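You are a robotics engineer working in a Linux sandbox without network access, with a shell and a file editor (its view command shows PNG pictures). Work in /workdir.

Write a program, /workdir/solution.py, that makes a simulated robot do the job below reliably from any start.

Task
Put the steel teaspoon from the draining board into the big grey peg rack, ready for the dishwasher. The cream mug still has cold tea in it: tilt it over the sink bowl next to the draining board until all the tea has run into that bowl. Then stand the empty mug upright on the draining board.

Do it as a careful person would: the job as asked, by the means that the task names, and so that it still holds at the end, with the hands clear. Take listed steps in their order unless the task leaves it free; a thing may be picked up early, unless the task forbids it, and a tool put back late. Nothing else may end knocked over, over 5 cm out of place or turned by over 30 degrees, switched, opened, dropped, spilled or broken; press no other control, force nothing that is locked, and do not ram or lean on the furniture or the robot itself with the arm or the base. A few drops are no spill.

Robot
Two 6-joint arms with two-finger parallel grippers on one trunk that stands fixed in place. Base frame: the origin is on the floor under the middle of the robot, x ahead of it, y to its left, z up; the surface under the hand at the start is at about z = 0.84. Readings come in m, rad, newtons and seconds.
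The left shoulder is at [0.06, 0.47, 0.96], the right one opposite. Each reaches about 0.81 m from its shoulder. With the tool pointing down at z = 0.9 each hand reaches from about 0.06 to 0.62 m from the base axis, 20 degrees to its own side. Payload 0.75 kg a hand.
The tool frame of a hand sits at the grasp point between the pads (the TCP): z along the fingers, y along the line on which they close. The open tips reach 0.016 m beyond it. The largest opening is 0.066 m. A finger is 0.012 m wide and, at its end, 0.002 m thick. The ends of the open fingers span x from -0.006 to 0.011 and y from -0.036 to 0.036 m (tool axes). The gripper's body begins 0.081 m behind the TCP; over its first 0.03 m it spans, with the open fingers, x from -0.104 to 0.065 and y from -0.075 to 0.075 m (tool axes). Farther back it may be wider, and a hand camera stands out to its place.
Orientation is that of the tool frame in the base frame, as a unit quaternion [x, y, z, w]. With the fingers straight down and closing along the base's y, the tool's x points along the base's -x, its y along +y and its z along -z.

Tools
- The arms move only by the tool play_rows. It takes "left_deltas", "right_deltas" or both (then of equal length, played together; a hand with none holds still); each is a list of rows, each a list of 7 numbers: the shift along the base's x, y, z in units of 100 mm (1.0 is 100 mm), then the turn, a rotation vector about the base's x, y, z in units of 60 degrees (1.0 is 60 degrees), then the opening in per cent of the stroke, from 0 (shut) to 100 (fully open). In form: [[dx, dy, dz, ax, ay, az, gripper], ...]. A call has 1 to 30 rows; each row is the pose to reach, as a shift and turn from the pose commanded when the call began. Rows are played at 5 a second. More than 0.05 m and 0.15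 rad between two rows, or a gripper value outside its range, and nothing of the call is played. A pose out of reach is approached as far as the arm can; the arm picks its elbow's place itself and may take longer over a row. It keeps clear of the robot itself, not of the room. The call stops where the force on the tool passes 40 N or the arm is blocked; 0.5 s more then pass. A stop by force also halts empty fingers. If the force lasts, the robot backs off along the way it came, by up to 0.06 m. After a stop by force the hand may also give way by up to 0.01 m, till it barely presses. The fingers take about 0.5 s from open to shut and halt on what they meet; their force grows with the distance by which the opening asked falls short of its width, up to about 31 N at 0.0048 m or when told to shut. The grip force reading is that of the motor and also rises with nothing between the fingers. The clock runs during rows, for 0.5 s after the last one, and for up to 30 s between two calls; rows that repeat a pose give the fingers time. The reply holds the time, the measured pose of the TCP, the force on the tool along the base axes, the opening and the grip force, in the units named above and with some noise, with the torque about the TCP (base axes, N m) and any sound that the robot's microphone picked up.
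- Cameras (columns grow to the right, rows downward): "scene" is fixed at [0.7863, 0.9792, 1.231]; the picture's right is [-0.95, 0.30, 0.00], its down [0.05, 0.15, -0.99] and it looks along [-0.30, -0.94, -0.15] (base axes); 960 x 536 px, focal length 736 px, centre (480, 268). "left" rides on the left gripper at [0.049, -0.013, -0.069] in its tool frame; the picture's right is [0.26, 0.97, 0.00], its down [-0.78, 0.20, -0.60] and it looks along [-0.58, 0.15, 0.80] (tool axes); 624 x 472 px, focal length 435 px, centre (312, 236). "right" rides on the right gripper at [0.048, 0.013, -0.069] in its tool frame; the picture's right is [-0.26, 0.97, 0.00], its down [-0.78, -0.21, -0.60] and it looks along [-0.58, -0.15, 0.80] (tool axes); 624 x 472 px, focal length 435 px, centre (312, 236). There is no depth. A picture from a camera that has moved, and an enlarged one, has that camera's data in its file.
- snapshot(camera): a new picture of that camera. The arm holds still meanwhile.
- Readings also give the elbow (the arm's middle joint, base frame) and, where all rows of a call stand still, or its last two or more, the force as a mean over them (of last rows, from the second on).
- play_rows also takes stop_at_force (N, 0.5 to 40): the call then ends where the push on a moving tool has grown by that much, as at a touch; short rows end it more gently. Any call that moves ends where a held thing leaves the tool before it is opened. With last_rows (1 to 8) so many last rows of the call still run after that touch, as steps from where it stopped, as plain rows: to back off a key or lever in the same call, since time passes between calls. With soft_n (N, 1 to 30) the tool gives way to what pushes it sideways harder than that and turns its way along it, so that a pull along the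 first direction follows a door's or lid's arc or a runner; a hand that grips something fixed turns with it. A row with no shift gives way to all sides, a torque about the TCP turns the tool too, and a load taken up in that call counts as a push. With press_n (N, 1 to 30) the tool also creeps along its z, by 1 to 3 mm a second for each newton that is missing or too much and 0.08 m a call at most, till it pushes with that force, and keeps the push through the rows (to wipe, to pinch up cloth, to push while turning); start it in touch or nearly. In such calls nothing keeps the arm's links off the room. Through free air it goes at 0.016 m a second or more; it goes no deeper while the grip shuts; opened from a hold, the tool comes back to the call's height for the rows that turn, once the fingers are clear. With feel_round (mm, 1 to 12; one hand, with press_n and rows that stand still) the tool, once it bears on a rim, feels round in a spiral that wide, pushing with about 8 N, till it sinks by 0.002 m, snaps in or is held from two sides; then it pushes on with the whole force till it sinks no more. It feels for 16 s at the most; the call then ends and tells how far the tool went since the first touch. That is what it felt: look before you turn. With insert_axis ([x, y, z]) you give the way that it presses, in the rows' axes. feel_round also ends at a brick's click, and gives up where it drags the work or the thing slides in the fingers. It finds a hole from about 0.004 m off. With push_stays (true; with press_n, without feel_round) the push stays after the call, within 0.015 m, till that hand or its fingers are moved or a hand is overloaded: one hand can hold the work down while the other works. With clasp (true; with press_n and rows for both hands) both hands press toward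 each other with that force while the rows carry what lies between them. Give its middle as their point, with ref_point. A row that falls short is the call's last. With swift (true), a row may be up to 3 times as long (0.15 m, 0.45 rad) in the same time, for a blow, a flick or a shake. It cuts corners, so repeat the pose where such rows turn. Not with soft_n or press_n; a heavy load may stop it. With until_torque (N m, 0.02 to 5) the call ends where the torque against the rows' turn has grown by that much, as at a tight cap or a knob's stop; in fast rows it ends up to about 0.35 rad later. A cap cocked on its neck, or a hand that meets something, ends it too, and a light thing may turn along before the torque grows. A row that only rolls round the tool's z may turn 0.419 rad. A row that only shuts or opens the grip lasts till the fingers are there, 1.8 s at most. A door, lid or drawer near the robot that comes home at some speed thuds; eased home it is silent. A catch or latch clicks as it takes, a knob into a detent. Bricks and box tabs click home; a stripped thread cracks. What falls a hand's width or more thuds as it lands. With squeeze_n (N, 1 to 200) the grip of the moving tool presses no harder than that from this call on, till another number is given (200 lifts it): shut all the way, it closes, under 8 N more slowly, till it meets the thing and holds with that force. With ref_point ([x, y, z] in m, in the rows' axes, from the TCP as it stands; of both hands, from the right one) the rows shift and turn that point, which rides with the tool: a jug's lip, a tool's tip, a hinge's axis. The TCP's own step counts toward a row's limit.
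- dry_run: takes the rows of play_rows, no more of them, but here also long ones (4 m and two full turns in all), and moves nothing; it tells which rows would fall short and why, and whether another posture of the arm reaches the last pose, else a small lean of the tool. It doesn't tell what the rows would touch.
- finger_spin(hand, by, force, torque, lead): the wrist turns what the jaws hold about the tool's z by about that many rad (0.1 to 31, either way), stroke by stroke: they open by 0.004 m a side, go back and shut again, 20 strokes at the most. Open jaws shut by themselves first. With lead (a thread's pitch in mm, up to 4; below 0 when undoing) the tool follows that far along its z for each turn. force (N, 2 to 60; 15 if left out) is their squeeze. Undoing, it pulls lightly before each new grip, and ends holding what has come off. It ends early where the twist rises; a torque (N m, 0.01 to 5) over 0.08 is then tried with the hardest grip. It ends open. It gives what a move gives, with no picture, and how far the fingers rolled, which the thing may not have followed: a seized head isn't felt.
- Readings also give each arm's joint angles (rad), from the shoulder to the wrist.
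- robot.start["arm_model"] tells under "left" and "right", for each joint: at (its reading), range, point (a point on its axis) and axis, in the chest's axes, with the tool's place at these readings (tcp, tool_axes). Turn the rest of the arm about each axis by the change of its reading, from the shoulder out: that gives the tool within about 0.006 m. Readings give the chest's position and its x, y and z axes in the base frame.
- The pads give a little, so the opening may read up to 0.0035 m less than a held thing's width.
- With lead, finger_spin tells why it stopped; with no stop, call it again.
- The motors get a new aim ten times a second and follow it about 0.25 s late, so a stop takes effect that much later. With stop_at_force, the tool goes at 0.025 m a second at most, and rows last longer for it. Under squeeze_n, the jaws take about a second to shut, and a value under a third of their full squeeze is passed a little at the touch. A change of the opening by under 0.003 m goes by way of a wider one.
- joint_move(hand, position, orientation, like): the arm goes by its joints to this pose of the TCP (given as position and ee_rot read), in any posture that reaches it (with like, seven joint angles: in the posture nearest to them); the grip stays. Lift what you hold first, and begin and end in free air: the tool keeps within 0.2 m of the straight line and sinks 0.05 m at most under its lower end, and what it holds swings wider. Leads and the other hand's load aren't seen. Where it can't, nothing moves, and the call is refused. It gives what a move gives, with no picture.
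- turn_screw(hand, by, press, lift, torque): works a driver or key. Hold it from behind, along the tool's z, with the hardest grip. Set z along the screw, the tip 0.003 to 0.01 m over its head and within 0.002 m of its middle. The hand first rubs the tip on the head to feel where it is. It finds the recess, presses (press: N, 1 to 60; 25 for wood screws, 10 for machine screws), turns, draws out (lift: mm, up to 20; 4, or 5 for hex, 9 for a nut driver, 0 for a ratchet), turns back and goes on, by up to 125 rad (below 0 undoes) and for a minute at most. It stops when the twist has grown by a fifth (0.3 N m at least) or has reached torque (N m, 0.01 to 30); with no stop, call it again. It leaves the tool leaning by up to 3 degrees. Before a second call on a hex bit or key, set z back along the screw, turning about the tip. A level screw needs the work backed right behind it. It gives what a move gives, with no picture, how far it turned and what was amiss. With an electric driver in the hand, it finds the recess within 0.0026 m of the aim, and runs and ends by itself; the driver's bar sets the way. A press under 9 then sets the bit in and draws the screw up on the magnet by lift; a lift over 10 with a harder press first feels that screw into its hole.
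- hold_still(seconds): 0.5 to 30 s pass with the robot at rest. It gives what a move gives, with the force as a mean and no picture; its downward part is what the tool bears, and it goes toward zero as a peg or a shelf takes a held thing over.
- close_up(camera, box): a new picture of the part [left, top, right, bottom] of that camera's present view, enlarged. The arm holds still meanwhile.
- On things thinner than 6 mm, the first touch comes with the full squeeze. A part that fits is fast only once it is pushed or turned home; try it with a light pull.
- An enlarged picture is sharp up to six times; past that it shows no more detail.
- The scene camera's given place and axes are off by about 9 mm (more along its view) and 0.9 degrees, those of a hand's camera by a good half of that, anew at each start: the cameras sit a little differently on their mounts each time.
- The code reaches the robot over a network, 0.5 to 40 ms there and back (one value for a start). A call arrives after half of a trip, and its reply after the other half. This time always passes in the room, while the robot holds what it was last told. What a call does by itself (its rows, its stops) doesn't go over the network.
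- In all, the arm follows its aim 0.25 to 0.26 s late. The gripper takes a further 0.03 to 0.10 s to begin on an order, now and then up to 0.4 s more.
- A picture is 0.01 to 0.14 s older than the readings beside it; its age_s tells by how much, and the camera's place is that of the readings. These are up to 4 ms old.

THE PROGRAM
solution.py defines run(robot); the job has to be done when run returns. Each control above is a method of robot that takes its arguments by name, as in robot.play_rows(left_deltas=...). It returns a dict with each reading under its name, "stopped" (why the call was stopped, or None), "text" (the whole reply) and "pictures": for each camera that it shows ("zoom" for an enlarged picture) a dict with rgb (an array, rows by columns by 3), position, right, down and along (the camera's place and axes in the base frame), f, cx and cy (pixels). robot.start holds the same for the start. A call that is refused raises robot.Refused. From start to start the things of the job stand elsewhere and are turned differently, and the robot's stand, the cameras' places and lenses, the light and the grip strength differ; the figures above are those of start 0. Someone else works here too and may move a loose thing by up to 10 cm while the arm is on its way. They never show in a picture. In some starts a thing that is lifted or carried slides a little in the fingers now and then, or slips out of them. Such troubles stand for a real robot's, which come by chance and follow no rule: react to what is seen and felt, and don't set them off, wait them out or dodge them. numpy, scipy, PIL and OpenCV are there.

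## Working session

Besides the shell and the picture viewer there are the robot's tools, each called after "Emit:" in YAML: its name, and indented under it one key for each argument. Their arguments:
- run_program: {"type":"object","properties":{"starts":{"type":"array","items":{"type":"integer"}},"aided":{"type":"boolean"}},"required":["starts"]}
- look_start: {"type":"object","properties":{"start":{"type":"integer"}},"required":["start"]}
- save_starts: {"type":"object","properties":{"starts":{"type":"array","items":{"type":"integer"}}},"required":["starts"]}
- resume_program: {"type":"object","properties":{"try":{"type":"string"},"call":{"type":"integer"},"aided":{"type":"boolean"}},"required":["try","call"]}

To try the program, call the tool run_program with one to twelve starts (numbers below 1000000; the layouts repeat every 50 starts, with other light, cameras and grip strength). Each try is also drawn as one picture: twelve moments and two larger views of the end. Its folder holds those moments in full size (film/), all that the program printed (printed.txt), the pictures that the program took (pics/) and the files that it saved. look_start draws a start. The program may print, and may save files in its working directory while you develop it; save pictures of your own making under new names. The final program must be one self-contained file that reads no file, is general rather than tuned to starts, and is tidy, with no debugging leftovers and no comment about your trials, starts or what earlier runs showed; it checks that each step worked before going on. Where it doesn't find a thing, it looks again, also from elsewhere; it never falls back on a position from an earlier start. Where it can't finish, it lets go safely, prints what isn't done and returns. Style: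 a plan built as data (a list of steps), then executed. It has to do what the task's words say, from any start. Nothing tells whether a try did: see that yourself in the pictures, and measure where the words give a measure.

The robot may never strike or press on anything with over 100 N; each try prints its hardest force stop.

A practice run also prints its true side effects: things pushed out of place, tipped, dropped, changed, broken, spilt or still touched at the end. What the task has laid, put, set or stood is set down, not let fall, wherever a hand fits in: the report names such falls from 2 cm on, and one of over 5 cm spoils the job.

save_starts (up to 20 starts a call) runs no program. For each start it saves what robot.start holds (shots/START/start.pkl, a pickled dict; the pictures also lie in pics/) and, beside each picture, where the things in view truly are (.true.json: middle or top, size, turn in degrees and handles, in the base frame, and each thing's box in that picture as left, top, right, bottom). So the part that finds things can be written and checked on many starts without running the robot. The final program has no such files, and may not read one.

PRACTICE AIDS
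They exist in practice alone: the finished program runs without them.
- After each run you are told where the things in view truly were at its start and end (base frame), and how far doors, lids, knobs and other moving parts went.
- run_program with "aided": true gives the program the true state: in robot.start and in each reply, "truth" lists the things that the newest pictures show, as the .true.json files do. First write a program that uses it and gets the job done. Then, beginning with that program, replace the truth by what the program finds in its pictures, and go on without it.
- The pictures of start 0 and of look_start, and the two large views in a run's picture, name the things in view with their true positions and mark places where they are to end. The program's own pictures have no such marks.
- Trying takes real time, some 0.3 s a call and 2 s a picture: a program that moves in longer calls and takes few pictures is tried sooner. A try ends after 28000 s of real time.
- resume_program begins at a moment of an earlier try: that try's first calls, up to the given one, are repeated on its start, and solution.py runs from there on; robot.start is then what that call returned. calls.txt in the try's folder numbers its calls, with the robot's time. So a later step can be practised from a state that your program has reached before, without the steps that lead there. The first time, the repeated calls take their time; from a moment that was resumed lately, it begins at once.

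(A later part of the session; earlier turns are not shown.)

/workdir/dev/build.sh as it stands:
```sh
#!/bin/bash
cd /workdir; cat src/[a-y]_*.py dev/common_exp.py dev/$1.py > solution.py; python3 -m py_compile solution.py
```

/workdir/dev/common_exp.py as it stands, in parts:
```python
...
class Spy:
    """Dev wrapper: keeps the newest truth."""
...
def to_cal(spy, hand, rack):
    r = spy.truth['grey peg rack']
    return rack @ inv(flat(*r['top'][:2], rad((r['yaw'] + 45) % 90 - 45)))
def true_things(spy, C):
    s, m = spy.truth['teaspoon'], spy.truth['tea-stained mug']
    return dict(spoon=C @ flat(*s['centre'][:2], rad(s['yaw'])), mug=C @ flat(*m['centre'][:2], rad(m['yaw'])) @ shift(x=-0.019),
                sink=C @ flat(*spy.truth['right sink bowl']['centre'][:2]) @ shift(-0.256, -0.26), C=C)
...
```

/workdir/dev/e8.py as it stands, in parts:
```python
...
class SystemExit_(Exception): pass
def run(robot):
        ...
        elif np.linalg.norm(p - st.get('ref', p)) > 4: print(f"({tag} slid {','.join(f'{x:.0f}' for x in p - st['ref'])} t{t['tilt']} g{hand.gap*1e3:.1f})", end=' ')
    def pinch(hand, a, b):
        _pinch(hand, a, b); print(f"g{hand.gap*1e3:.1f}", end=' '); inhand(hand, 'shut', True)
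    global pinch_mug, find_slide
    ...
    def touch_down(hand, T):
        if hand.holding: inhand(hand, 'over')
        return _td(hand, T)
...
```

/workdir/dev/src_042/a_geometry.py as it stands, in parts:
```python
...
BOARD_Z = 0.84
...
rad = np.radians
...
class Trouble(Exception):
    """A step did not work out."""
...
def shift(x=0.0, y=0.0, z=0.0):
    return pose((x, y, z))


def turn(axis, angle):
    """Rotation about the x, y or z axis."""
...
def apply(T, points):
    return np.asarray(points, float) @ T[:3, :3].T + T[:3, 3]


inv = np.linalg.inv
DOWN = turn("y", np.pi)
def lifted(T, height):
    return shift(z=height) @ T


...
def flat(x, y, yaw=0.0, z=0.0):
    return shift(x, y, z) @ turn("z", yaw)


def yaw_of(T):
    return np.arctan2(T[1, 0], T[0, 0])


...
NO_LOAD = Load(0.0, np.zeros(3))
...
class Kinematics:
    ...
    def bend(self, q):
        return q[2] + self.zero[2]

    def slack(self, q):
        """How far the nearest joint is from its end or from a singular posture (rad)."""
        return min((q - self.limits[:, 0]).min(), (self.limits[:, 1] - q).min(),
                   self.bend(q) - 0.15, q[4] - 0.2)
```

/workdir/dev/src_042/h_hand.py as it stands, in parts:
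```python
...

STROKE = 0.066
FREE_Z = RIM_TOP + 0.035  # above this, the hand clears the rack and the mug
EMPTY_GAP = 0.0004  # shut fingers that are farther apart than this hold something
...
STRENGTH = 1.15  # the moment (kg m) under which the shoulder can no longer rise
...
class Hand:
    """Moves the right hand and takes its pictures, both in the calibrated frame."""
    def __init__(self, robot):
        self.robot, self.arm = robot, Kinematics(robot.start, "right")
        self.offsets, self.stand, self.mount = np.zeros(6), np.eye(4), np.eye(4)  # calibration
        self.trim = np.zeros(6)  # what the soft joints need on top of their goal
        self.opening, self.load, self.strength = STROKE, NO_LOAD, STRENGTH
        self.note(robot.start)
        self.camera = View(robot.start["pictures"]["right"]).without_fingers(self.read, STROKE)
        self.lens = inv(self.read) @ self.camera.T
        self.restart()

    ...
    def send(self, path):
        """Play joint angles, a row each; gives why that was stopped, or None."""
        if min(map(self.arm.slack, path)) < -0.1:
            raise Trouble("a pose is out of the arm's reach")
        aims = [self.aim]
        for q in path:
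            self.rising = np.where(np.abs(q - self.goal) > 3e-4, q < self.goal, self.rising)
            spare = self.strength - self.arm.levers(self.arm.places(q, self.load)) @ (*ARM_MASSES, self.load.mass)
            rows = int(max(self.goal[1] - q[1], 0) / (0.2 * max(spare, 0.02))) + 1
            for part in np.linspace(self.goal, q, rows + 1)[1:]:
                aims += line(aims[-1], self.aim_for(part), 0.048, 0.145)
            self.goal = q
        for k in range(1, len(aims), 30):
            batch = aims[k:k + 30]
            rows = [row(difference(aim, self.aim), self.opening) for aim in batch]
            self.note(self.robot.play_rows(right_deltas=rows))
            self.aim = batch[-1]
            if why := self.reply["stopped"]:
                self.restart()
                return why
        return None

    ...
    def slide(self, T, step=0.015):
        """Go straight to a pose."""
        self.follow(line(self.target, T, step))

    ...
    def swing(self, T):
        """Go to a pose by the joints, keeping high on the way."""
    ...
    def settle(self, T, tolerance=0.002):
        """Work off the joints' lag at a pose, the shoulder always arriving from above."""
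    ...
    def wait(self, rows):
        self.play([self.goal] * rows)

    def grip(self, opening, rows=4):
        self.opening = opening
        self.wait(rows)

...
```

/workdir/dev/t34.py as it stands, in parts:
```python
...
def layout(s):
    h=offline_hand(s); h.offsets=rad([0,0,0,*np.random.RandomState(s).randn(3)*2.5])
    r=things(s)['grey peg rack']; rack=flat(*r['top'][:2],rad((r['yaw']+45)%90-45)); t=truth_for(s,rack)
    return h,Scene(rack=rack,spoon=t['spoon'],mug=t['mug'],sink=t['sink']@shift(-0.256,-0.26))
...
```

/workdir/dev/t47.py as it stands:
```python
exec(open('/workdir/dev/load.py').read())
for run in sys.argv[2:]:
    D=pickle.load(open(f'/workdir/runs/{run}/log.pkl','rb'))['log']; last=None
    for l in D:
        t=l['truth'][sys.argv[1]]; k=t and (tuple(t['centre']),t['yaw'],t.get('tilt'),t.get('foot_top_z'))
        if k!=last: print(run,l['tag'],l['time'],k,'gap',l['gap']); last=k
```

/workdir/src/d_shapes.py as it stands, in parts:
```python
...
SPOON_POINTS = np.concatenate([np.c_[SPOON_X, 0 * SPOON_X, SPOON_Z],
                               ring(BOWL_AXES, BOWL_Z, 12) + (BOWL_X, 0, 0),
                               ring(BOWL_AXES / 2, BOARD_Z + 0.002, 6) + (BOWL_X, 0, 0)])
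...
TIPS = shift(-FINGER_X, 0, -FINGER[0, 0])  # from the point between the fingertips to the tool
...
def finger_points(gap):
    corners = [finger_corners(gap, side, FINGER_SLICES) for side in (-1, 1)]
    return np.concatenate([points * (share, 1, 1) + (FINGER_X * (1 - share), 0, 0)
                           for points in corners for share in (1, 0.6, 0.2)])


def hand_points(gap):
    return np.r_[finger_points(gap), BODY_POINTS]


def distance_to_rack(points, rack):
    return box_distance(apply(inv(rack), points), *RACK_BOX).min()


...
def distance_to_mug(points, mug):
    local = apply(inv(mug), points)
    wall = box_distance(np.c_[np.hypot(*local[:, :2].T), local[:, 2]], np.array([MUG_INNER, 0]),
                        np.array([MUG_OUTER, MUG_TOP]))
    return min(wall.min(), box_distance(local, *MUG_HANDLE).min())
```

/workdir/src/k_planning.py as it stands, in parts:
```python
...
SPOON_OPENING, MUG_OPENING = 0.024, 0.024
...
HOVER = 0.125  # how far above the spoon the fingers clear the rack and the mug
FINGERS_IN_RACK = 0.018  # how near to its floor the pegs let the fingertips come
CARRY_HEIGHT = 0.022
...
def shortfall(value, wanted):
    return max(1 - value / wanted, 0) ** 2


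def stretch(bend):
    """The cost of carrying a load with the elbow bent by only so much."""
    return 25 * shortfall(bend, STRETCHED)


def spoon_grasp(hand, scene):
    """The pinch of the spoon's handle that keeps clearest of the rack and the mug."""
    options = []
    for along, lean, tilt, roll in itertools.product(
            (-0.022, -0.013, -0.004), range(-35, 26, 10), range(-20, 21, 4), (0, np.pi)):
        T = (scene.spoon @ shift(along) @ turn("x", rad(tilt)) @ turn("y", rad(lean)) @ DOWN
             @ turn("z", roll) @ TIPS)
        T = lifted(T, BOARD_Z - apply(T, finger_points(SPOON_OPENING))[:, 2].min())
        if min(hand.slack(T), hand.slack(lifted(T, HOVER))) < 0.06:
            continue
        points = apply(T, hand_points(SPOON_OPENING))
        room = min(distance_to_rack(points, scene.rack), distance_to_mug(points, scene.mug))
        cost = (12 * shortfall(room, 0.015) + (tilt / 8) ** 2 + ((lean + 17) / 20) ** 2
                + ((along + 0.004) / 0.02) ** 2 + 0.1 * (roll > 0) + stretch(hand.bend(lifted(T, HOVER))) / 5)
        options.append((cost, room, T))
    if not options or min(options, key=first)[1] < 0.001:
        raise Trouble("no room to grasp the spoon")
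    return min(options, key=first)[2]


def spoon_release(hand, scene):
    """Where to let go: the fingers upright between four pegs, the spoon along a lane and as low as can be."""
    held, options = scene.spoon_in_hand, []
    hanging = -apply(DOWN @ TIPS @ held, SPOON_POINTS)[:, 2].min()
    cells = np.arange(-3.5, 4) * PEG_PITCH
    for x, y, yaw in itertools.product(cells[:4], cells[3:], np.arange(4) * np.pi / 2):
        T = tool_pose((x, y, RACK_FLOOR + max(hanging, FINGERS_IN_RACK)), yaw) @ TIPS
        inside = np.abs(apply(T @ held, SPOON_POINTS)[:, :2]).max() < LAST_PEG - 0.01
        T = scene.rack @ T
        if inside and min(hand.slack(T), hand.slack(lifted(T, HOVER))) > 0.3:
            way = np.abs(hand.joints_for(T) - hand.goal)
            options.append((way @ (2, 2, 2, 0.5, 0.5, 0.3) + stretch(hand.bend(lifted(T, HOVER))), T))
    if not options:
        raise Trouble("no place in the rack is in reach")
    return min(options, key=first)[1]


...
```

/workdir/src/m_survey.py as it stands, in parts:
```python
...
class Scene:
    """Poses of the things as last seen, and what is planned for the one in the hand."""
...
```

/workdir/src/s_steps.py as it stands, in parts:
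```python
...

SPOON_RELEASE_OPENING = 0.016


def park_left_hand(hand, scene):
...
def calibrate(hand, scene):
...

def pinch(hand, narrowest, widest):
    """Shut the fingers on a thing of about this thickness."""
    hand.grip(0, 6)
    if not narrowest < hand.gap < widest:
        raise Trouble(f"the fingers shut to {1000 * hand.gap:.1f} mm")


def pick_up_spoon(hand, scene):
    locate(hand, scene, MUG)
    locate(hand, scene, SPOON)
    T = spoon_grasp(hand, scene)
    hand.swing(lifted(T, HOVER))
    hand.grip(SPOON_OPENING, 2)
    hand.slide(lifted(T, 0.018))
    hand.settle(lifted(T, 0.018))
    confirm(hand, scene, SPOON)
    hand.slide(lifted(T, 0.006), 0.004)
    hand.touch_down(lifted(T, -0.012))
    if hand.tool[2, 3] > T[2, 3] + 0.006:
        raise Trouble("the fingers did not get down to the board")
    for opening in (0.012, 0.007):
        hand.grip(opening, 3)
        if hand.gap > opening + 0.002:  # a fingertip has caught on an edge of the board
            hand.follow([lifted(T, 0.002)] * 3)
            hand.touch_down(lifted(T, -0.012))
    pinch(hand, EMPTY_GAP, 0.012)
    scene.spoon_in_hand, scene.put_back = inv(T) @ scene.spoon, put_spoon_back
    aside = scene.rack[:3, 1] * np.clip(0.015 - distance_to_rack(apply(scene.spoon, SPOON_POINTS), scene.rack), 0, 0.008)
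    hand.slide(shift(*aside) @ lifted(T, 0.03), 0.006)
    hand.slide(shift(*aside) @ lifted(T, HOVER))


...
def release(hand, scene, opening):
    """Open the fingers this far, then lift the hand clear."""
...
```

Emit:
run_program:
  starts: [24,5,37,9,10,13,17,21,23,25,27,38]
  aided: true

```text
start 24: the program ran to its end; ended at 244 s after 146 calls; force stops 0; side effects: none; picture: runs/049_start24/film.png
truly, at the start (base frame, m): teaspoon middle [0.37, -0.025, 0.846], turned -90.0 degrees; grey peg rack top [0.584, -0.351, 0.852], turned -90.0 degrees; tea-stained mug middle [0.477, -0.018, 0.887], turned -172.0 degrees; right sink bowl middle [0.604, 0.289, 0.69], turned -90.0 degrees; draining board top [0.59, -0.3, 0.84], turned -90.0 degrees
truly, at the end (base frame, m): teaspoon middle [0.513, -0.244, 0.86], turned -91.0 degrees; grey peg rack top [0.584, -0.351, 0.852], turned -90.0 degrees; tea-stained mug middle [0.414, -0.042, 0.887], turned -165.0 degrees; right sink bowl middle [0.604, 0.289, 0.69], turned -90.0 degrees; draining board top [0.59, -0.3, 0.84], turned -90.0 degrees; grey peg rack middle [0.584, -0.351, 0.891], turned -90.0 degrees
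truly, parts that move: dishwasher door turns from 0 (shut) to 90 (open) degrees: 0 at the start, 0 to 0 on the way, 0 at the end
g5.7 rel[14 c21 t7 e2,-3,4] L25 g6.1 c11.0 L20 g4.9 s4 s4 t244 Done.

start 5: the program ran to its end; ended at 266 s after 164 calls; force stops 0; side effects: none; picture: runs/049_start5/film.png
truly, at the start (base frame, m): teaspoon middle [0.32, -0.109, 0.847], turned -90.0 degrees; grey peg rack top [0.534, -0.433, 0.852], turned -90.0 degrees; tea-stained mug middle [0.417, -0.083, 0.887], turned 18.0 degrees; right sink bowl middle [0.554, 0.239, 0.69], turned -90.0 degrees; draining board top [0.54, -0.35, 0.84], turned -90.0 degrees; grey peg rack middle [0.534, -0.433, 0.891], turned -90.0 degrees
truly, at the end (base frame, m): teaspoon middle [0.349, -0.107, 0.847], turned -84.0 degrees; grey peg rack top [0.534, -0.433, 0.852], turned -90.0 degrees; tea-stained mug middle [0.422, -0.08, 0.887], turned 20.0 degrees; right sink bowl middle [0.554, 0.239, 0.69], turned -90.0 degrees; draining board top [0.54, -0.35, 0.84], turned -90.0 degrees; grey peg rack middle [0.534, -0.433, 0.891], turned -90.0 degrees
g6.1 Could not pick up the spoon: the fingers are empty
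Could not pick up the spoon: no room to grasp the spoon
Could not pick up the spoon: no room to grasp the spoon
Could not pick up the spoon: no room to grasp the spoon
Could not pick up the spoon: no room to grasp the spoon
Could not pick up the spoon: no room to grasp the spoon
c2.9 L5 g4.2 s3 s4 t266 Not done: pick up the spoon; lay the spoon in the rack; see that the spoon is in the rack

start 37: the program ran to its end; ended at 227 s after 136 calls; force stops 0; side effects: none; picture: runs/049_start37/film.png
truly, at the start (base frame, m): teaspoon middle [0.412, -0.126, 0.846], turned -88.0 degrees; grey peg rack top [0.611, -0.466, 0.852], turned -90.0 degrees; tea-stained mug middle [0.498, -0.133, 0.887], turned -91.0 degrees; right sink bowl middle [0.603, 0.189, 0.69], turned -90.0 degrees; draining board top [0.59, -0.4, 0.84], turned -90.0 degrees; grey peg rack middle [0.611, -0.466, 0.891], turned -90.0 degrees
truly, at the end (base frame, m): teaspoon middle [0.536, -0.346, 0.86], turned -92.0 degrees; grey peg rack top [0.611, -0.466, 0.852], turned -90.0 degrees; tea-stained mug middle [0.413, -0.15, 0.887], turned -179.0 degrees; right sink bowl middle [0.603, 0.189, 0.69], turned -90.0 degrees; draining board top [0.59, -0.4, 0.84], turned -90.0 degrees
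g5.6 rel[-5 c23 t25 e1,-1,1] L10 g4.3 c2.4 L0 g5.6 s2 s1 t227 Done.

start 9: the program ran to its end; ended at 221 s after 133 calls; force stops 0; side effects: none; picture: runs/049_start9/film.png
truly, at the start (base frame, m): teaspoon middle [0.396, -0.09, 0.846], turned -90.0 degrees; grey peg rack top [0.61, -0.416, 0.852], turned -90.0 degrees; tea-stained mug middle [0.484, -0.053, 0.887], turned -180.0 degrees; right sink bowl middle [0.603, 0.239, 0.69], turned -90.0 degrees
truly, at the end (base frame, m): teaspoon middle [0.483, -0.301, 0.86], turned -93.0 degrees; grey peg rack top [0.61, -0.416, 0.852], turned -90.0 degrees; tea-stained mug middle [0.432, -0.079, 0.887], turned 107.0 degrees; right sink bowl middle [0.603, 0.239, 0.69], turned -90.0 degrees; draining board top [0.59, -0.35, 0.84], turned -90.0 degrees
g5.0 rel[7 c18 t19 e2,-3,3] L15 g6.3 c4.1 L15 g7.2 s8 s9 t221 Done.

start 10: the program ran to its end; ended at 226 s after 134 calls; force stops 0; side effects: none; picture: runs/049_start10/film.png
truly, at the start (base frame, m): teaspoon middle [0.383, -0.09, 0.846], turned -90.0 degrees; grey peg rack top [0.597, -0.416, 0.852], turned -90.0 degrees; tea-stained mug middle [0.57, -0.085, 0.887], turned -89.0 degrees; right sink bowl middle [0.603, 0.239, 0.69], turned -90.0 degrees; draining board top [0.59, -0.35, 0.84], turned -90.0 degrees; grey peg rack middle [0.597, -0.416, 0.891], turned -90.0 degrees
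truly, at the end (base frame, m): teaspoon middle [0.522, -0.296, 0.86], turned -90.0 degrees; grey peg rack top [0.597, -0.416, 0.852], turned -90.0 degrees; tea-stained mug middle [0.413, -0.096, 0.887], turned 179.0 degrees; right sink bowl middle [0.603, 0.239, 0.69], turned -90.0 degrees; draining board top [0.59, -0.35, 0.84], turned -90.0 degrees; grey peg rack middle [0.597, -0.416, 0.891], turned -90.0 degrees
g5.3 rel[14 c19 t5 e1,1,4] L30 g6.8 c4.8 L10 g5.3 s8 (true slid -3,-2,4 t6 g4.3) s8 (true slid -1,-5,5 t114 g4.3) (over slid -2,-2,12 t5 g3.4) t226 Done.

start 13: the program ran to its end; ended at 232 s after 144 calls; force stops 0; side effects: none; picture: runs/049_start13/film.png
truly, at the start (base frame, m): teaspoon middle [0.327, -0.127, 0.845], turned -123.0 degrees; grey peg rack top [0.557, -0.466, 0.852], turned -90.0 degrees; tea-stained mug middle [0.465, -0.135, 0.887], turned 90.0 degrees; right sink bowl middle [0.554, 0.189, 0.69], turned -90.0 degrees; draining board top [0.54, -0.4, 0.84], turned -90.0 degrees; grey peg rack middle [0.557, -0.466, 0.891], turned -90.0 degrees; dishwasher start key middle [0.261, -0.59, 0.776], slid to -0.0 (shut 0.0, open 0.002); lower wire basket middle [0.808, -0.522, 1.112], turned -90.0 degrees
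truly, at the end (base frame, m): teaspoon middle [0.529, -0.289, 0.86], turned -180.0 degrees; grey peg rack top [0.558, -0.466, 0.852], turned -90.0 degrees; tea-stained mug middle [0.375, -0.138, 0.887], turned 96.0 degrees; right sink bowl middle [0.554, 0.189, 0.69], turned -90.0 degrees; draining board top [0.54, -0.4, 0.84], turned -90.0 degrees
truly, parts that move: dishwasher start key slides from 0 (shut) to 2 (open) mm: -0 at the start, -0 to -0 on the way, -0 at the end
g5.3 rel[0 c17 t15 e-1,2,6] L10 g4.6 <mug -0,2,5 n2> c2.3 L0 g5.7 s3 s7 (true slid 3,3,-2 t111 g5.3) t232 Done.

start 17: the program ran to its end; ended at 224 s after 134 calls; force stops 0; side effects: none; picture: runs/049_start17/film.png
truly, at the start (base frame, m): teaspoon middle [0.388, -0.151, 0.846], turned 172.0 degrees; grey peg rack top [0.603, -0.466, 0.852], turned -90.0 degrees; tea-stained mug middle [0.572, -0.162, 0.887], turned 0.0 degrees; right sink bowl middle [0.603, 0.189, 0.69], turned -90.0 degrees; draining board top [0.59, -0.4, 0.84], turned -90.0 degrees; grey peg rack middle [0.603, -0.466, 0.891], turned -90.0 degrees
truly, at the end (base frame, m): teaspoon middle [0.525, -0.391, 0.86], turned 90.0 degrees; grey peg rack top [0.603, -0.466, 0.852], turned -90.0 degrees; tea-stained mug middle [0.451, -0.145, 0.887], turned 10.0 degrees; right sink bowl middle [0.603, 0.189, 0.69], turned -90.0 degrees; draining board top [0.59, -0.4, 0.84], turned -90.0 degrees
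g5.2 rel[18 c19 t2 e-1,-1,5] L10 g4.3 c2.4 L0 g5.6 s1 s1 (true slid 0,3,3 t113 g4.7) (over slid 0,3,4 t1 g3.8) t224 Done.

start 21: the program ran to its end; ended at 434 s after 289 calls; force stops 0; side effects: none; picture: runs/049_start21/film.png
truly, at the start (base frame, m): teaspoon middle [0.4, -0.09, 0.846], turned -90.0 degrees; grey peg rack top [0.614, -0.416, 0.852], turned -90.0 degrees; tea-stained mug middle [0.544, -0.081, 0.887], turned -160.0 degrees; right sink bowl middle [0.603, 0.239, 0.69], turned -90.0 degrees
truly, at the end (base frame, m): grey peg rack top [0.614, -0.416, 0.852], turned -90.0 degrees; tea-stained mug middle [0.41, -0.082, 0.887], turned 131.0 degrees; right sink bowl middle [0.603, 0.239, 0.69], turned -90.0 degrees; draining board top [0.59, -0.35, 0.84], turned -90.0 degrees
g5.4 Could not pick up the spoon: the fingers are empty
Could not pick up the spoon: the spoon is not to be seen
Could not pick up the spoon: the spoon is not to be seen
Could not pick up the spoon: the spoon is not to be seen
Could not pick up the spoon: the spoon is not to be seen
Could not pick up the spoon: the spoon is not to be seen
L25 g7.0 c4.3 L5 g5.0 s5 (true slid -4,-1,1 t4 g3.7) s6 (true slid -4,-3,8 t115 g3.4) (over slid -3,-1,8 t1 g3.4) t434 Not done: pick up the spoon; lay the spoon in the rack; see that the spoon is in the rack

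start 23: the program ran to its end; ended at 230 s after 136 calls; force stops 0; side effects: none; picture: runs/049_start23/film.png
truly, at the start (base frame, m): teaspoon middle [0.355, -0.04, 0.846], turned -90.0 degrees; grey peg rack top [0.569, -0.366, 0.852], turned -90.0 degrees; tea-stained mug middle [0.437, -0.033, 0.887], turned 88.0 degrees; right sink bowl middle [0.554, 0.289, 0.69], turned -90.0 degrees; draining board top [0.54, -0.3, 0.84], turned -90.0 degrees; grey peg rack middle [0.569, -0.366, 0.891], turned -90.0 degrees
truly, at the end (base frame, m): teaspoon middle [0.494, -0.247, 0.86], turned -91.0 degrees; grey peg rack top [0.569, -0.366, 0.852], turned -90.0 degrees; tea-stained mug middle [0.376, -0.015, 0.887], turned 104.0 degrees; right sink bowl middle [0.554, 0.289, 0.69], turned -90.0 degrees; draining board top [0.54, -0.3, 0.84], turned -90.0 degrees; grey peg rack middle [0.569, -0.366, 0.891], turned -90.0 degrees
g5.3 rel[12 c17 t8 e2,1,2] L10 g4.8 c6.1 L15 g8.0 s10 s11 (true slid -3,3,3 t111 g5.7) (over slid -4,1,1 t11 g5.3) t230 Done.

start 25: the program ran to its end; ended at 244 s after 141 calls; force stops 0; side effects: none; picture: runs/049_start25/film.png
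truly, at the start (base frame, m): teaspoon middle [0.345, -0.03, 0.846], turned 90.0 degrees; grey peg rack top [0.553, -0.366, 0.852], turned -90.0 degrees; tea-stained mug middle [0.456, -0.04, 0.887], turned -83.0 degrees; right sink bowl middle [0.554, 0.289, 0.69], turned -90.0 degrees; draining board top [0.54, -0.3, 0.84], turned -90.0 degrees; grey peg rack middle [0.553, -0.366, 0.891], turned -90.0 degrees
truly, at the end (base frame, m): teaspoon middle [0.478, -0.186, 0.86], turned 0.0 degrees; grey peg rack top [0.554, -0.367, 0.852], turned -90.0 degrees; tea-stained mug middle [0.367, -0.05, 0.887], turned -164.0 degrees; right sink bowl middle [0.554, 0.289, 0.69], turned -90.0 degrees; draining board top [0.54, -0.3, 0.84], turned -90.0 degrees; grey peg rack middle [0.554, -0.367, 0.891], turned -90.0 degrees
g5.1 rel[13 c17 t4 e-1,2,2] L15 g5.1 c5.9 L5 g5.4 s6 s5 (true slid -1,-4,2 t113 g4.5) t244 Done.

start 27: the program ran to its end; ended at 219 s after 132 calls; force stops 0; side effects: none; picture: runs/049_start27/film.png
truly, at the start (base frame, m): teaspoon middle [0.388, -0.09, 0.846], turned -90.0 degrees; grey peg rack top [0.602, -0.416, 0.852], turned -90.0 degrees; tea-stained mug middle [0.558, -0.075, 0.887], turned 57.0 degrees; right sink bowl middle [0.604, 0.239, 0.69], turned -90.0 degrees; draining board top [0.59, -0.35, 0.84], turned -90.0 degrees
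truly, at the end (base frame, m): teaspoon middle [0.528, -0.295, 0.86], turned -90.0 degrees; grey peg rack top [0.602, -0.416, 0.852], turned -90.0 degrees; tea-stained mug middle [0.433, -0.068, 0.887], turned 84.0 degrees; right sink bowl middle [0.604, 0.239, 0.69], turned -90.0 degrees; draining board top [0.59, -0.35, 0.84], turned -90.0 degrees
g5.3 rel[14 c19 t5 e1,1,4] L20 g6.0 c4.5 L10 g5.1 s7 s8 t219 Done.

start 38: the program ran to its end; ended at 280 s after 175 calls; force stops 0; side effects: none; picture: runs/049_start38/film.png
truly, at the start (base frame, m): teaspoon middle [0.4, -0.09, 0.846], turned -90.0 degrees; grey peg rack top [0.614, -0.416, 0.852], turned -90.0 degrees; tea-stained mug middle [0.476, -0.081, 0.887], turned -98.0 degrees; right sink bowl middle [0.603, 0.239, 0.69], turned -90.0 degrees
truly, at the end (base frame, m): teaspoon middle [0.527, -0.293, 0.861], turned -100.0 degrees; grey peg rack top [0.614, -0.416, 0.852], turned -90.0 degrees; tea-stained mug middle [0.417, -0.096, 0.887], turned -176.0 degrees; right sink bowl middle [0.603, 0.239, 0.69], turned -90.0 degrees; draining board top [0.59, -0.35, 0.84], turned -90.0 degrees
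g5.5 Could not pick up the spoon: the fingers are empty
g1.8 rel[0 c16 t89 e-2,1,0] L10 g5.1 c6.0 L10 g5.5 s7 (true slid -2,-2,4 t5 g4.6) s9 (true slid -2,-5,7 t113 g3.5) (over slid -3,-2,9 t6 g3.5) t280 Done.
```

```bash
cd /workdir; for r in 049_start5 049_start21 049_start38 042_start2 027_start38 049_start27; do echo $r; python3 - <<EOF
L=[l.split() for l in open('runs/$r/calls.txt')]
t=0;o=[]
for l in L[32:62]:
    o.append(f"{l[0]}{l[3][0]}{float(l[1])-t:.1f}"); t=float(l[1])
print(' '.join(o[1:]))
EOF
done; python3 dev/t47.py spoon 049_start5 049_start21 049_start38 042_start2 | cut -c1-150
```

```text
049_start5
34p2.2 35p1.5 36s0.0 37p1.3 38p0.8 39p0.7 40p0.7 41p0.7 42p0.7 43p0.7 44p1.3 45p1.4 46p6.5 47s0.0 48p1.9 49p1.7 50p3.4 51p1.1 52p5.4 53s0.0 54p3.4 55s0.0 56p1.8 57s0.0 58p2.2 59s0.0 60p1.9 61s0.0 62p2.4
049_start21
34p2.1 35p1.5 36p1.5 37p1.5 38s0.1 39p1.3 40p0.7 41p0.7 42p0.7 43p0.7 44p1.3 45p1.3 46p1.9 47s0.0 48p2.0 49p1.9 50p1.7 51p1.1 52p0.9 53p3.2 54s0.0 55p3.2 56s0.0 57p2.4 58s0.0 59p3.0 60s0.0 61p2.2 62s0.0
049_start38
34p1.6 35p1.5 36p1.5 37p1.6 38p1.5 39s0.1 40p1.3 41p0.8 42p0.7 43p0.8 44p0.7 45p1.3 46p1.4 47p1.9 48s0.1 49p1.9 50p1.7 51p3.4 52p1.5 53p3.0 54s0.0 55p2.1 56s0.0 57p1.9 58s0.0 59p2.2 60s0.0 61p1.9 62s0.1
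042_start2
34p1.5 35p1.1 36p2.1 37p1.5 38p1.5 39p1.3 40p0.7 41p0.7 42p0.8 43p0.7 44p0.7 45p1.1 46p1.9 47s0.0 48p1.9 49p1.7 50p3.5 51p1.5 52p6.4 53s0.0 54p3.0 55s0.0 56p2.6 57s0.0 58p4.6 59s0.0 60p1.9 61s0.0 62p7.4
027_start38
34p1.2 35p2.1 36p1.6 37p1.5 38p1.5 39p1.6 40p1.3 41p0.8 42p0.7 43p0.8 44p0.7 45p1.4 46p1.9 47s0.0 48p2.0 49p1.9 50p1.6 51p1.1 52p1.5 53p3.0 54s0.1 55p2.0 56s0.1 57p1.9 58s0.0 59p2.2 60s0.0 61p2.9 62s0.0
049_start27
34p2.1 35p1.6 36p1.5 37s0.0 38p1.4 39p0.7 40p0.8 41p0.7 42p0.7 43p0.8 44p1.3 45p1.3 46p2.0 47s0.0 48p1.9 49p2.0 50s0.0 51p3.2 52s0.0 53p2.2 54p1.5 55p1.9 56p1.6 57p1.7 58s0.1 59p1.7 60p3.6 61p0.9 62p2.4
049_start5 calibrate:0 3.8 ((0.32, -0.109, 0.847), -90.0, 0, [0.84, 0.854]) gap 0.0659
049_start5 pick_up_spoon:14 72.6 ((0.349, -0.107, 0.847), -84.0, 0, [0.84, 0.854]) gap 0.024
049_start21 calibrate:0 2.1 ((0.4, -0.09, 0.846), -90.0, 1, [0.838, 0.854]) gap 0.066
049_start21 locate_rack:15 92.0 ((0.445, 0.178, 0.555), 117.0, 0, [0.548, 0.562]) gap 0.066
049_start38 calibrate:0 2.1 ((0.4, -0.09, 0.846), -90.0, 1, [0.838, 0.854]) gap 0.066
049_start38 locate_rack:15 88.7 ((0.407, -0.082, 0.846), -89.0, 13, [0.835, 0.857]) gap 0.066
049_start38 rack_spoon:21 134.4 ((0.537, -0.3, 1.004), -99.0, 89, [0.981, 1.027]) gap 0.0018
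049_start38 check_spoon:22 158.3 ((0.527, -0.293, 0.861), -100.0, 29, [0.848, 0.874]) gap 0.066
042_start2 calibrate:0 2.1 ((0.33, -0.082, 0.846), -68.0, 1, [0.838, 0.854]) gap 0.066
042_start2 locate_rack:15 95.9 ((0.328, -0.079, 0.846), -67.0, 5, [0.837, 0.856]) gap 0.0657
042_start2 rack_spoon:21 141.2 ((0.531, -0.301, 0.995), -89.0, 9, [0.977, 1.014]) gap 0.0054
042_start2 check_spoon:22 166.4 ((0.529, -0.295, 0.86), -89.0, 5, [0.852, 0.868]) gap 0.066
```

```bash
cd /workdir; cat > dev/e18.py <<'EOF'
ALONG = (0.008,)
def run(robot):
    spy = Spy(robot); hand = Hand(spy); scene = Scene()
    park_left_hand(hand, scene); calibrate(hand, scene); C = to_cal(spy, hand, scene.rack)
    def now():
        spy.truth['teaspoon']['centre'] = None; spy.snapshot(camera='scene'); t = spy.truth['teaspoon']
        return (None, t) if t['centre'] is None else (C @ flat(*t['centre'][:2], rad(t['yaw'])), t)
    home = None
    for n in range(5):
        S, t = now()
        if S is None or t['centre'][2] < 0.8: print('GONE'); break
        tt = true_things(spy, C); scene.mug, scene.sink, scene.spoon = tt['mug'], tt['sink'], S
        try:
            T = spoon_grasp(hand, scene, ALONG)
            hand.swing(lifted(T, HOVER)); hand.grip(SPOON_OPENING, 2); hand.slide(lifted(T, 0.018)); hand.settle(lifted(T, 0.018))
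            hand.slide(lifted(T, 0.006), 0.004); hand.touch_down(lifted(T, -0.012)); hand.grip(0.012, 3); hand.grip(0.007, 3); hand.grip(0, 6)
            print(f"\nt{hand.reply['time']:.0f} g{hand.gap*1e3:.1f}", end=' ')
            aside = scene.rack[:3, 1] * np.clip(0.015 - distance_to_rack(apply(scene.spoon, SPOON_POINTS), scene.rack), 0, 0.008)
            for h in (0.03, 0.045, 0.06, 0.08, 0.1, 0.125):
                try: hand.slide(shift(*aside) @ lifted(T, h), 0.006 if h < 0.04 else 0.015)
                except Slipped: pass
                P, t = now()
                if P is None: break
                d = (inv(S) @ P)[:2, 3] * 1e3
                if not hand.holding or h == 0.125 or abs(t['centre'][2] - 0.847 - h) > 0.006: print(f"h{h*1e3:.0f}[{d[0]:.0f},{d[1]:.0f},{t['centre'][2]*1e3-847:.0f} t{t['tilt']} y{np.degrees(yaw_of(inv(S) @ P)):.0f} g{hand.gap*1e3:.1f}]", end=' ')
                if not hand.holding: break
            if hand.holding: hand.slide(shift(*aside) @ lifted(T, 0.03)); hand.slide(lifted(T, 0.003), 0.006)
        except Trouble as e: print(str(e)[:50], end=' ')
        release(hand, scene, 0.02)
EOF
python3 - <<'EOF'
s=open('/workdir/src/k_planning.py').read()
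s=s.replace('def spoon_grasp(hand, scene):','def spoon_grasp(hand, scene, alongs=(-0.022, -0.013, -0.004)):').replace("            (-0.022, -0.013, -0.004), range","            alongs, range")
open('/workdir/src/k_planning.py','w').write(s)
EOF
dev/build.sh e18
```

```text
(no output)
```

Emit:
run_program:
  starts: [21,38,5,2]
  aided: true

```text
start 21: the program ran to its end; ended at 209 s after 177 calls; force stops 0; side effects: none; picture: runs/050_start21/film.png
truly, at the start (base frame, m): teaspoon middle [0.4, -0.09, 0.846], turned -90.0 degrees; grey peg rack top [0.614, -0.416, 0.852], turned -90.0 degrees; tea-stained mug middle [0.544, -0.081, 0.887], turned -160.0 degrees; right sink bowl middle [0.603, 0.239, 0.69], turned -90.0 degrees
truly, at the end (base frame, m): teaspoon middle [0.393, -0.086, 0.846], turned -88.0 degrees; tea-stained mug middle [0.544, -0.081, 0.887], turned -160.0 degrees; right sink bowl middle [0.603, 0.239, 0.69], turned -90.0 degrees; grey peg rack middle [0.614, -0.416, 0.891], turned -90.0 degrees

t54 g4.6 h125[-10,1,121 t4 y-0 g4.6] 
t88 g4.3 h125[-6,1,123 t4 y-0 g4.6] 
t123 g4.3 h125[-4,1,121 t11 y1 g4.3] 
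t158 g4.6 h125[-4,-1,122 t7 y1 g4.6] 
t192 g4.8 h100[-3,2,107 t6 y0 g4.8] h125[-2,2,126 t6 y0 g4.8]

start 38: the program ran to its end; ended at 213 s after 162 calls; force stops 0; side effects: none; picture: runs/050_start38/film.png
truly, at the start (base frame, m): teaspoon middle [0.4, -0.09, 0.846], turned -90.0 degrees; grey peg rack top [0.614, -0.416, 0.852], turned -90.0 degrees; tea-stained mug middle [0.476, -0.081, 0.887], turned -98.0 degrees; right sink bowl middle [0.603, 0.239, 0.69], turned -90.0 degrees
truly, at the end (base frame, m): teaspoon middle [0.406, -0.084, 0.846], turned -97.0 degrees; tea-stained mug middle [0.476, -0.081, 0.887], turned -98.0 degrees; right sink bowl middle [0.603, 0.239, 0.69], turned -90.0 degrees; grey peg rack middle [0.614, -0.416, 0.891], turned -90.0 degrees

t52 g4.6 h30[-12,10,-1 t13 y0 g0.0] 
t82 g4.0 h125[0,-1,127 t17 y-5 g4.0] 
t119 g4.4 h125[-0,0,123 t18 y-0 g4.4] 
t162 g4.6 h125[0,-0,124 t16 y-0 g4.6] 
t196 g4.6 h125[-1,-1,125 t17 y0 g4.6]

start 5: the program ran to its end; ended at 212 s after 172 calls; force stops 0; side effects: none; picture: runs/050_start5/film.png
truly, at the start (base frame, m): teaspoon middle [0.32, -0.109, 0.847], turned -90.0 degrees; grey peg rack top [0.534, -0.433, 0.852], turned -90.0 degrees; tea-stained mug middle [0.417, -0.083, 0.887], turned 18.0 degrees; right sink bowl middle [0.554, 0.239, 0.69], turned -90.0 degrees; draining board top [0.54, -0.35, 0.84], turned -90.0 degrees; grey peg rack middle [0.534, -0.433, 0.891], turned -90.0 degrees
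truly, at the end (base frame, m): teaspoon middle [0.321, -0.11, 0.847], turned -90.0 degrees; tea-stained mug middle [0.417, -0.083, 0.887], turned 18.0 degrees; right sink bowl middle [0.554, 0.239, 0.69], turned -90.0 degrees; draining board top [0.54, -0.35, 0.84], turned -90.0 degrees; grey peg rack middle [0.534, -0.433, 0.891], turned -90.0 degrees

t56 g4.5 h125[-6,4,128 t1 y-3 g4.5] 
t94 g5.8 h125[-8,2,128 t29 y3 g3.5] 
t132 g4.5 h125[-5,2,127 t18 y1 g4.5] 
t163 g4.5 h125[-7,3,126 t6 y-1 g4.5] 
t196 g4.5 h125[-7,1,128 t17 y-0 g4.5]

start 2: the program ran to its end; ended at 188 s after 153 calls; force stops 0; side effects: teaspoon was dropped, not set down; teaspoon was let fall 7 cm into its place; picture: runs/050_start2/film.png
truly, at the start (base frame, m): teaspoon middle [0.33, -0.082, 0.846], turned -68.0 degrees; grey peg rack top [0.556, -0.416, 0.852], turned -90.0 degrees; tea-stained mug middle [0.54, -0.094, 0.887], turned 92.0 degrees; right sink bowl middle [0.554, 0.239, 0.69], turned -90.0 degrees; draining board top [0.54, -0.35, 0.84], turned -90.0 degrees; grey peg rack middle [0.556, -0.416, 0.891], turned -90.0 degrees
truly, at the end (base frame, m): teaspoon middle [0.335, -0.051, 0.846], turned -59.0 degrees; grey peg rack top [0.556, -0.416, 0.852], turned -90.0 degrees; tea-stained mug middle [0.54, -0.094, 0.887], turned 92.0 degrees; right sink bowl middle [0.554, 0.239, 0.69], turned -90.0 degrees; draining board top [0.54, -0.35, 0.84], turned -90.0 degrees; grey peg rack middle [0.556, -0.416, 0.891], turned -90.0 degrees

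t55 g4.5 h125[-0,-1,125 t10 y1 g4.5] 
t88 g4.5 h125[0,0,123 t9 y1 g4.5] the fingers are empty 
t146 g4.8 h125[-3,1,123 t4 y0 g4.8] 
t178 g4.8 h80[-44,-2,4 t30 y1 g0.0]
```

```bash
cd /workdir; python3 - <<'EOF'
def sub(f, a, b):
    s = open(f).read(); assert s.count(a) == 1, (f, a, s.count(a)); open(f, 'w').write(s.replace(a, b))
h='src/h_hand.py'
sub(h,'self.robot.play_rows(right_deltas=rows)','self.robot.play_rows(right_deltas=rows, squeeze_n=self.squeeze)')
sub(h,'self.opening, self.load, self.strength = STROKE, NO_LOAD, STRENGTH','self.opening, self.squeeze, self.load, self.strength = STROKE, FULL_SQUEEZE, NO_LOAD, STRENGTH')
sub(h,'''    def grip(self, opening, rows=4):
        self.opening = opening
''','''    def grip(self, opening, rows=4, squeeze=FULL_SQUEEZE):
        self.opening, self.squeeze = opening, squeeze
''')
sub(h,'STROKE = 0.066\n','STROKE, FULL_SQUEEZE = 0.066, 200  # m, N\n')
e='dev/e18.py'
sub(e,'ALONG = (0.008,)','ALONG = (-0.004,); SQ = 5')
sub(e,'hand.grip(0, 6)\n','hand.grip(0, 6); g0 = hand.gap; hand.grip(0, 4, SQ)\n')
sub(e,'''g{hand.gap*1e3:.1f}", end=' ')
            aside''','''g{g0*1e3:.1f}>{hand.gap*1e3:.1f} f{hand.reply['right_grip_force']:.0f}", end=' ')
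            aside''')
sub(e,'(0.03, 0.045, 0.06, 0.08, 0.1, 0.125)','(0.03, 0.125, 0.1251, 0.03)')
sub(e,'''0.006 if h < 0.04 else 0.015)
''','''0.006 if h < 0.04 else 0.015); h == 0.1251 and hand.wait(30)
''')
sub(e,'h == 0.125 or','h > 0.12 or')
sub(e,'range(5)','range(4)')
EOF
dev/build.sh e18
```

```text
(no output)
```

Emit:
run_program:
  starts: [21,38,5,2,30]
  aided: true

```text
start 21: the program ran to its end; ended at 201 s after 135 calls; force stops 0; side effects: none; picture: runs/051_start21/film.png
truly, at the start (base frame, m): teaspoon middle [0.4, -0.09, 0.846], turned -90.0 degrees; grey peg rack top [0.614, -0.416, 0.852], turned -90.0 degrees; tea-stained mug middle [0.544, -0.081, 0.887], turned -160.0 degrees; right sink bowl middle [0.603, 0.239, 0.69], turned -90.0 degrees
truly, at the end (base frame, m): teaspoon middle [0.406, -0.073, 0.846], turned -85.0 degrees; tea-stained mug middle [0.544, -0.081, 0.887], turned -160.0 degrees; right sink bowl middle [0.603, 0.239, 0.69], turned -90.0 degrees; grey peg rack middle [0.614, -0.416, 0.891], turned -90.0 degrees

t53 g5.4>6.1 f8 h125[-16,0,-1 t1 y-0 g0.0] 
t88 g5.4>6.0 f8 h125[2,1,125 t1 y-0 g6.0] h125[1,1,126 t1 y-0 g6.0] 
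t135 g5.1>5.8 f7 h125[1,-0,118 t17 y2 g5.8] h125[0,1,121 t17 y2 g5.8] 
t177 g5.1>5.8 f7 h125[-1,1,122 t21 y3 g5.8] h125[-1,1,122 t21 y3 g5.8]

start 38: the program ran to its end; ended at 213 s after 140 calls; force stops 0; side effects: none; picture: runs/051_start38/film.png
truly, at the start (base frame, m): teaspoon middle [0.4, -0.09, 0.846], turned -90.0 degrees; grey peg rack top [0.614, -0.416, 0.852], turned -90.0 degrees; tea-stained mug middle [0.476, -0.081, 0.887], turned -98.0 degrees; right sink bowl middle [0.603, 0.239, 0.69], turned -90.0 degrees
truly, at the end (base frame, m): teaspoon middle [0.392, -0.09, 0.846], turned -89.0 degrees; tea-stained mug middle [0.476, -0.081, 0.887], turned -98.0 degrees; right sink bowl middle [0.603, 0.239, 0.69], turned -90.0 degrees; grey peg rack middle [0.614, -0.416, 0.891], turned -90.0 degrees

t56 g5.3>5.9 f8 h125[-8,3,130 t15 y0 g5.9] h125[-8,2,133 t15 y0 g5.9] 
t102 g5.3>5.7 f7 h125[-8,2,128 t15 y0 g5.7] h125[-8,2,133 t15 y0 g5.7] h30[-6,1,36 t14 y1 g5.7] 
t146 g5.3>5.9 f6 h125[-9,1,123 t15 y2 g5.9] h125[-9,1,128 t16 y2 g5.9] 
t188 g5.3>5.9 f7 h125[-8,0,129 t12 y-0 g5.9] h125[-9,1,133 t12 y-0 g5.9]

start 5: the program ran to its end; ended at 207 s after 131 calls; force stops 0; side effects: none; picture: runs/051_start5/film.png
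truly, at the start (base frame, m): teaspoon middle [0.32, -0.109, 0.847], turned -90.0 degrees; grey peg rack top [0.534, -0.433, 0.852], turned -90.0 degrees; tea-stained mug middle [0.417, -0.083, 0.887], turned 18.0 degrees; right sink bowl middle [0.554, 0.239, 0.69], turned -90.0 degrees; draining board top [0.54, -0.35, 0.84], turned -90.0 degrees; grey peg rack middle [0.534, -0.433, 0.891], turned -90.0 degrees
truly, at the end (base frame, m): teaspoon middle [0.323, -0.11, 0.847], turned -96.0 degrees; tea-stained mug middle [0.417, -0.083, 0.887], turned 18.0 degrees; right sink bowl middle [0.554, 0.239, 0.69], turned -90.0 degrees; draining board top [0.54, -0.35, 0.84], turned -90.0 degrees; grey peg rack middle [0.534, -0.433, 0.891], turned -90.0 degrees

t56 g5.1>5.8 f8 h125[-6,5,127 t8 y-1 g5.8] h125[-7,5,131 t8 y-1 g5.8] 
t97 g5.1>5.8 f7 h125[-8,2,126 t6 y-2 g5.8] h125[-9,3,130 t6 y-2 g5.8] 
t139 g5.1>6.1 f8 h125[-8,5,126 t5 y-2 g5.8] h125[-9,5,128 t5 y-2 g5.8] 
t183 g5.4>5.8 f8 h125[-7,1,126 t9 y-1 g5.8] h125[-8,1,130 t9 y-1 g5.8]

start 2: the program ran to its end; ended at 204 s after 135 calls; force stops 0; side effects: none; picture: runs/051_start2/film.png
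truly, at the start (base frame, m): teaspoon middle [0.33, -0.082, 0.846], turned -68.0 degrees; grey peg rack top [0.556, -0.416, 0.852], turned -90.0 degrees; tea-stained mug middle [0.54, -0.094, 0.887], turned 92.0 degrees; right sink bowl middle [0.554, 0.239, 0.69], turned -90.0 degrees; draining board top [0.54, -0.35, 0.84], turned -90.0 degrees; grey peg rack middle [0.556, -0.416, 0.891], turned -90.0 degrees
truly, at the end (base frame, m): teaspoon middle [0.329, -0.081, 0.846], turned -58.0 degrees; grey peg rack top [0.556, -0.416, 0.852], turned -90.0 degrees; tea-stained mug middle [0.54, -0.094, 0.887], turned 92.0 degrees; right sink bowl middle [0.554, 0.239, 0.69], turned -90.0 degrees; draining board top [0.54, -0.35, 0.84], turned -90.0 degrees; grey peg rack middle [0.556, -0.416, 0.891], turned -90.0 degrees

t57 g5.1>5.7 f7 h125[-1,-2,127 t21 y3 g5.7] h125[-0,-1,130 t21 y3 g5.7] 
t104 g5.1>6.0 f7 h30[-1,-0,-1 t5 y0 g0.0] 
t133 g5.1>5.7 f8 h125[-3,-1,122 t17 y2 g5.7] h125[-3,0,125 t18 y3 g5.7] 
t180 g5.1>6.0 f7 h125[-1,0,124 t18 y2 g5.7] h125[-2,1,128 t18 y2 g5.7]

start 30: the program ran to its end; ended at 212 s after 112 calls; force stops 0; side effects: none; picture: runs/051_start30/film.png
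truly, at the start (base frame, m): teaspoon middle [0.382, -0.006, 0.845], turned 25.0 degrees; grey peg rack top [0.605, -0.357, 0.852], turned 179.0 degrees; tea-stained mug middle [0.544, -0.027, 0.887], turned 17.0 degrees; right sink bowl middle [0.603, 0.289, 0.69], turned -90.0 degrees; draining board top [0.59, -0.3, 0.84], turned -90.0 degrees; grey peg rack middle [0.605, -0.357, 0.891], turned 179.0 degrees
truly, at the end (base frame, m): teaspoon middle [0.385, -0.003, 0.845], turned 24.0 degrees; tea-stained mug middle [0.544, -0.027, 0.887], turned 17.0 degrees; right sink bowl middle [0.603, 0.289, 0.69], turned -90.0 degrees; grey peg rack middle [0.605, -0.357, 0.891], turned 179.0 degrees

t58 g5.3>5.9 f6 h125[6,2,120 t12 y-2 g5.9] h125[6,2,121 t11 y-2 g5.9] 
t121 g15.8>15.8 f5 h30[0,0,-2 t13 y-0 g0.0] 
t162 g16.5>16.5 f5 h30[0,0,-2 t13 y-0 g0.0] 
t203 g16.8>17.2 f5 h30[0,0,-2 t13 y-0 g0.0]
```

```bash
cd /workdir; python3 - <<'EOF'
def sub(f, a, b):
    s = open(f).read(); assert s.count(a) == 1, (f, a, s.count(a)); open(f, 'w').write(s.replace(a, b))
k='src/k_planning.py'; s=open(k).read()
sub(k, s[s.index('def spoon_grasp'):s.index('def spoon_release')], '''def spoon_grasp(hand, scene):
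    """The pinch of the spoon's handle that keeps clearest of the rack and the mug."""
    options = []
    for along, lean, tilt, roll in itertools.product(
            (-0.04, -0.022, -0.013, -0.004), range(-35, 36, 10), range(-32, 33, 4), (0, np.pi)):
        T = (scene.spoon @ shift(along) @ turn("x", rad(tilt)) @ turn("y", rad(lean)) @ DOWN
             @ turn("z", roll) @ TIPS)
        T = lifted(T, BOARD_Z - apply(T, finger_points(SPOON_OPENING))[:, 2].min())
        if min(hand.slack(T), hand.slack(lifted(T, HOVER))) < 0.06:
            continue
        points = apply(T, hand_points(SPOON_OPENING))
        room = min(distance_to_rack(points, scene.rack), distance_to_mug(points, scene.mug))
        if room > 0.002:
            cost = (12 * shortfall(room, 0.015) + (tilt / 8) ** 2 + ((lean + 17) / 20) ** 2
                    + ((along + 0.004) / 0.02) ** 2 + 0.1 * (roll > 0) + stretch(hand.bend(lifted(T, HOVER))) / 5)
            options.append((cost, T))
    if not options:
        raise Trouble("no room to grasp the spoon")
    return min(options, key=first)[1]


''')
EOF
cat > dev/t56.py <<'EOF'
exec(open('/workdir/dev/t34.py').read().split("if __name__")[0])
rs=np.random.RandomState(1); n=bad=0; tl=[]; t0=time.time()
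for s in range(0,40):
    h,sc=layout(s); S=sc.spoon; k=0
    while k<4:
        r=rs.uniform(0,0.1); a=rs.uniform(0,7); sc.spoon=shift(r*np.cos(a),r*np.sin(a))@S@turn('z',rs.randn()*0.15); P=apply(sc.spoon,SPOON_POINTS); c=(inv(sc.sink)@sc.spoon)[:2,3]
        dm,dr=distance_to_mug(P,sc.mug),distance_to_rack(P,sc.rack)
        if min(dm,dr)<0.002 or c[1]>-0.03 or c[0]<0.0 or np.linalg.norm((P-sc.mug[:3,3])[:,:2],axis=1).min()<0.04: continue
        k+=1; n+=1
        try:
            T=spoon_grasp(h,sc); z=inv(sc.spoon)@T; tl.append(abs(np.degrees(np.arcsin(z[1,2]))))
        except Trouble: bad+=1; print(s,f"{c.round(3)} yaw {np.degrees(yaw_of(sc.spoon)):.0f} mug {dm*1e3:.0f} rack {dr*1e3:.0f}")
print(n,bad,np.histogram(tl,[0,5,9,13,17,21,25,40])[0],(time.time()-t0)/n)
EOF
python3 dev/t56.py
```

```text
9 [ 0.084 -0.063] yaw -89 mug 13 rack 13
160 1 [83 31 21 11  6  4  3] 0.44236289858818056
```

```bash
cd /workdir; python3 - <<'EOF'
def sub(f, a, b):
    s = open(f).read(); assert s.count(a) == 1, (f, a, s.count(a)); open(f, 'w').write(s.replace(a, b))
t='src/s_steps.py'
sub(t,'''def pinch(hand, narrowest, widest):
    """Shut the fingers on a thing of about this thickness."""
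    hand.grip(0, 6)''','''def pinch(hand, narrowest, widest, squeeze=FULL_SQUEEZE):
    """Shut the fingers on a thing of about this thickness."""
    hand.grip(0, 6, squeeze)''')
sub(t,'pinch(hand, EMPTY_GAP, 0.012)','pinch(hand, EMPTY_GAP, 0.012, SPOON_SQUEEZE)')
sub(t,'SPOON_RELEASE_OPENING = 0.016\n','SPOON_RELEASE_OPENING = 0.016\nSPOON_SQUEEZE = 5  # N; a hard pinch would shoot a slipping spoon away\n')
sub('src/k_planning.py','FINGERS_IN_RACK = 0.018','FINGERS_IN_RACK = 0.017')
sub('dev/e8.py','''    def pinch(hand, a, b):
        _pinch(hand, a, b)''','''    def pinch(hand, *a):
        _pinch(hand, *a)''')
EOF
dev/build.sh e8
```

```text
(no output)
```

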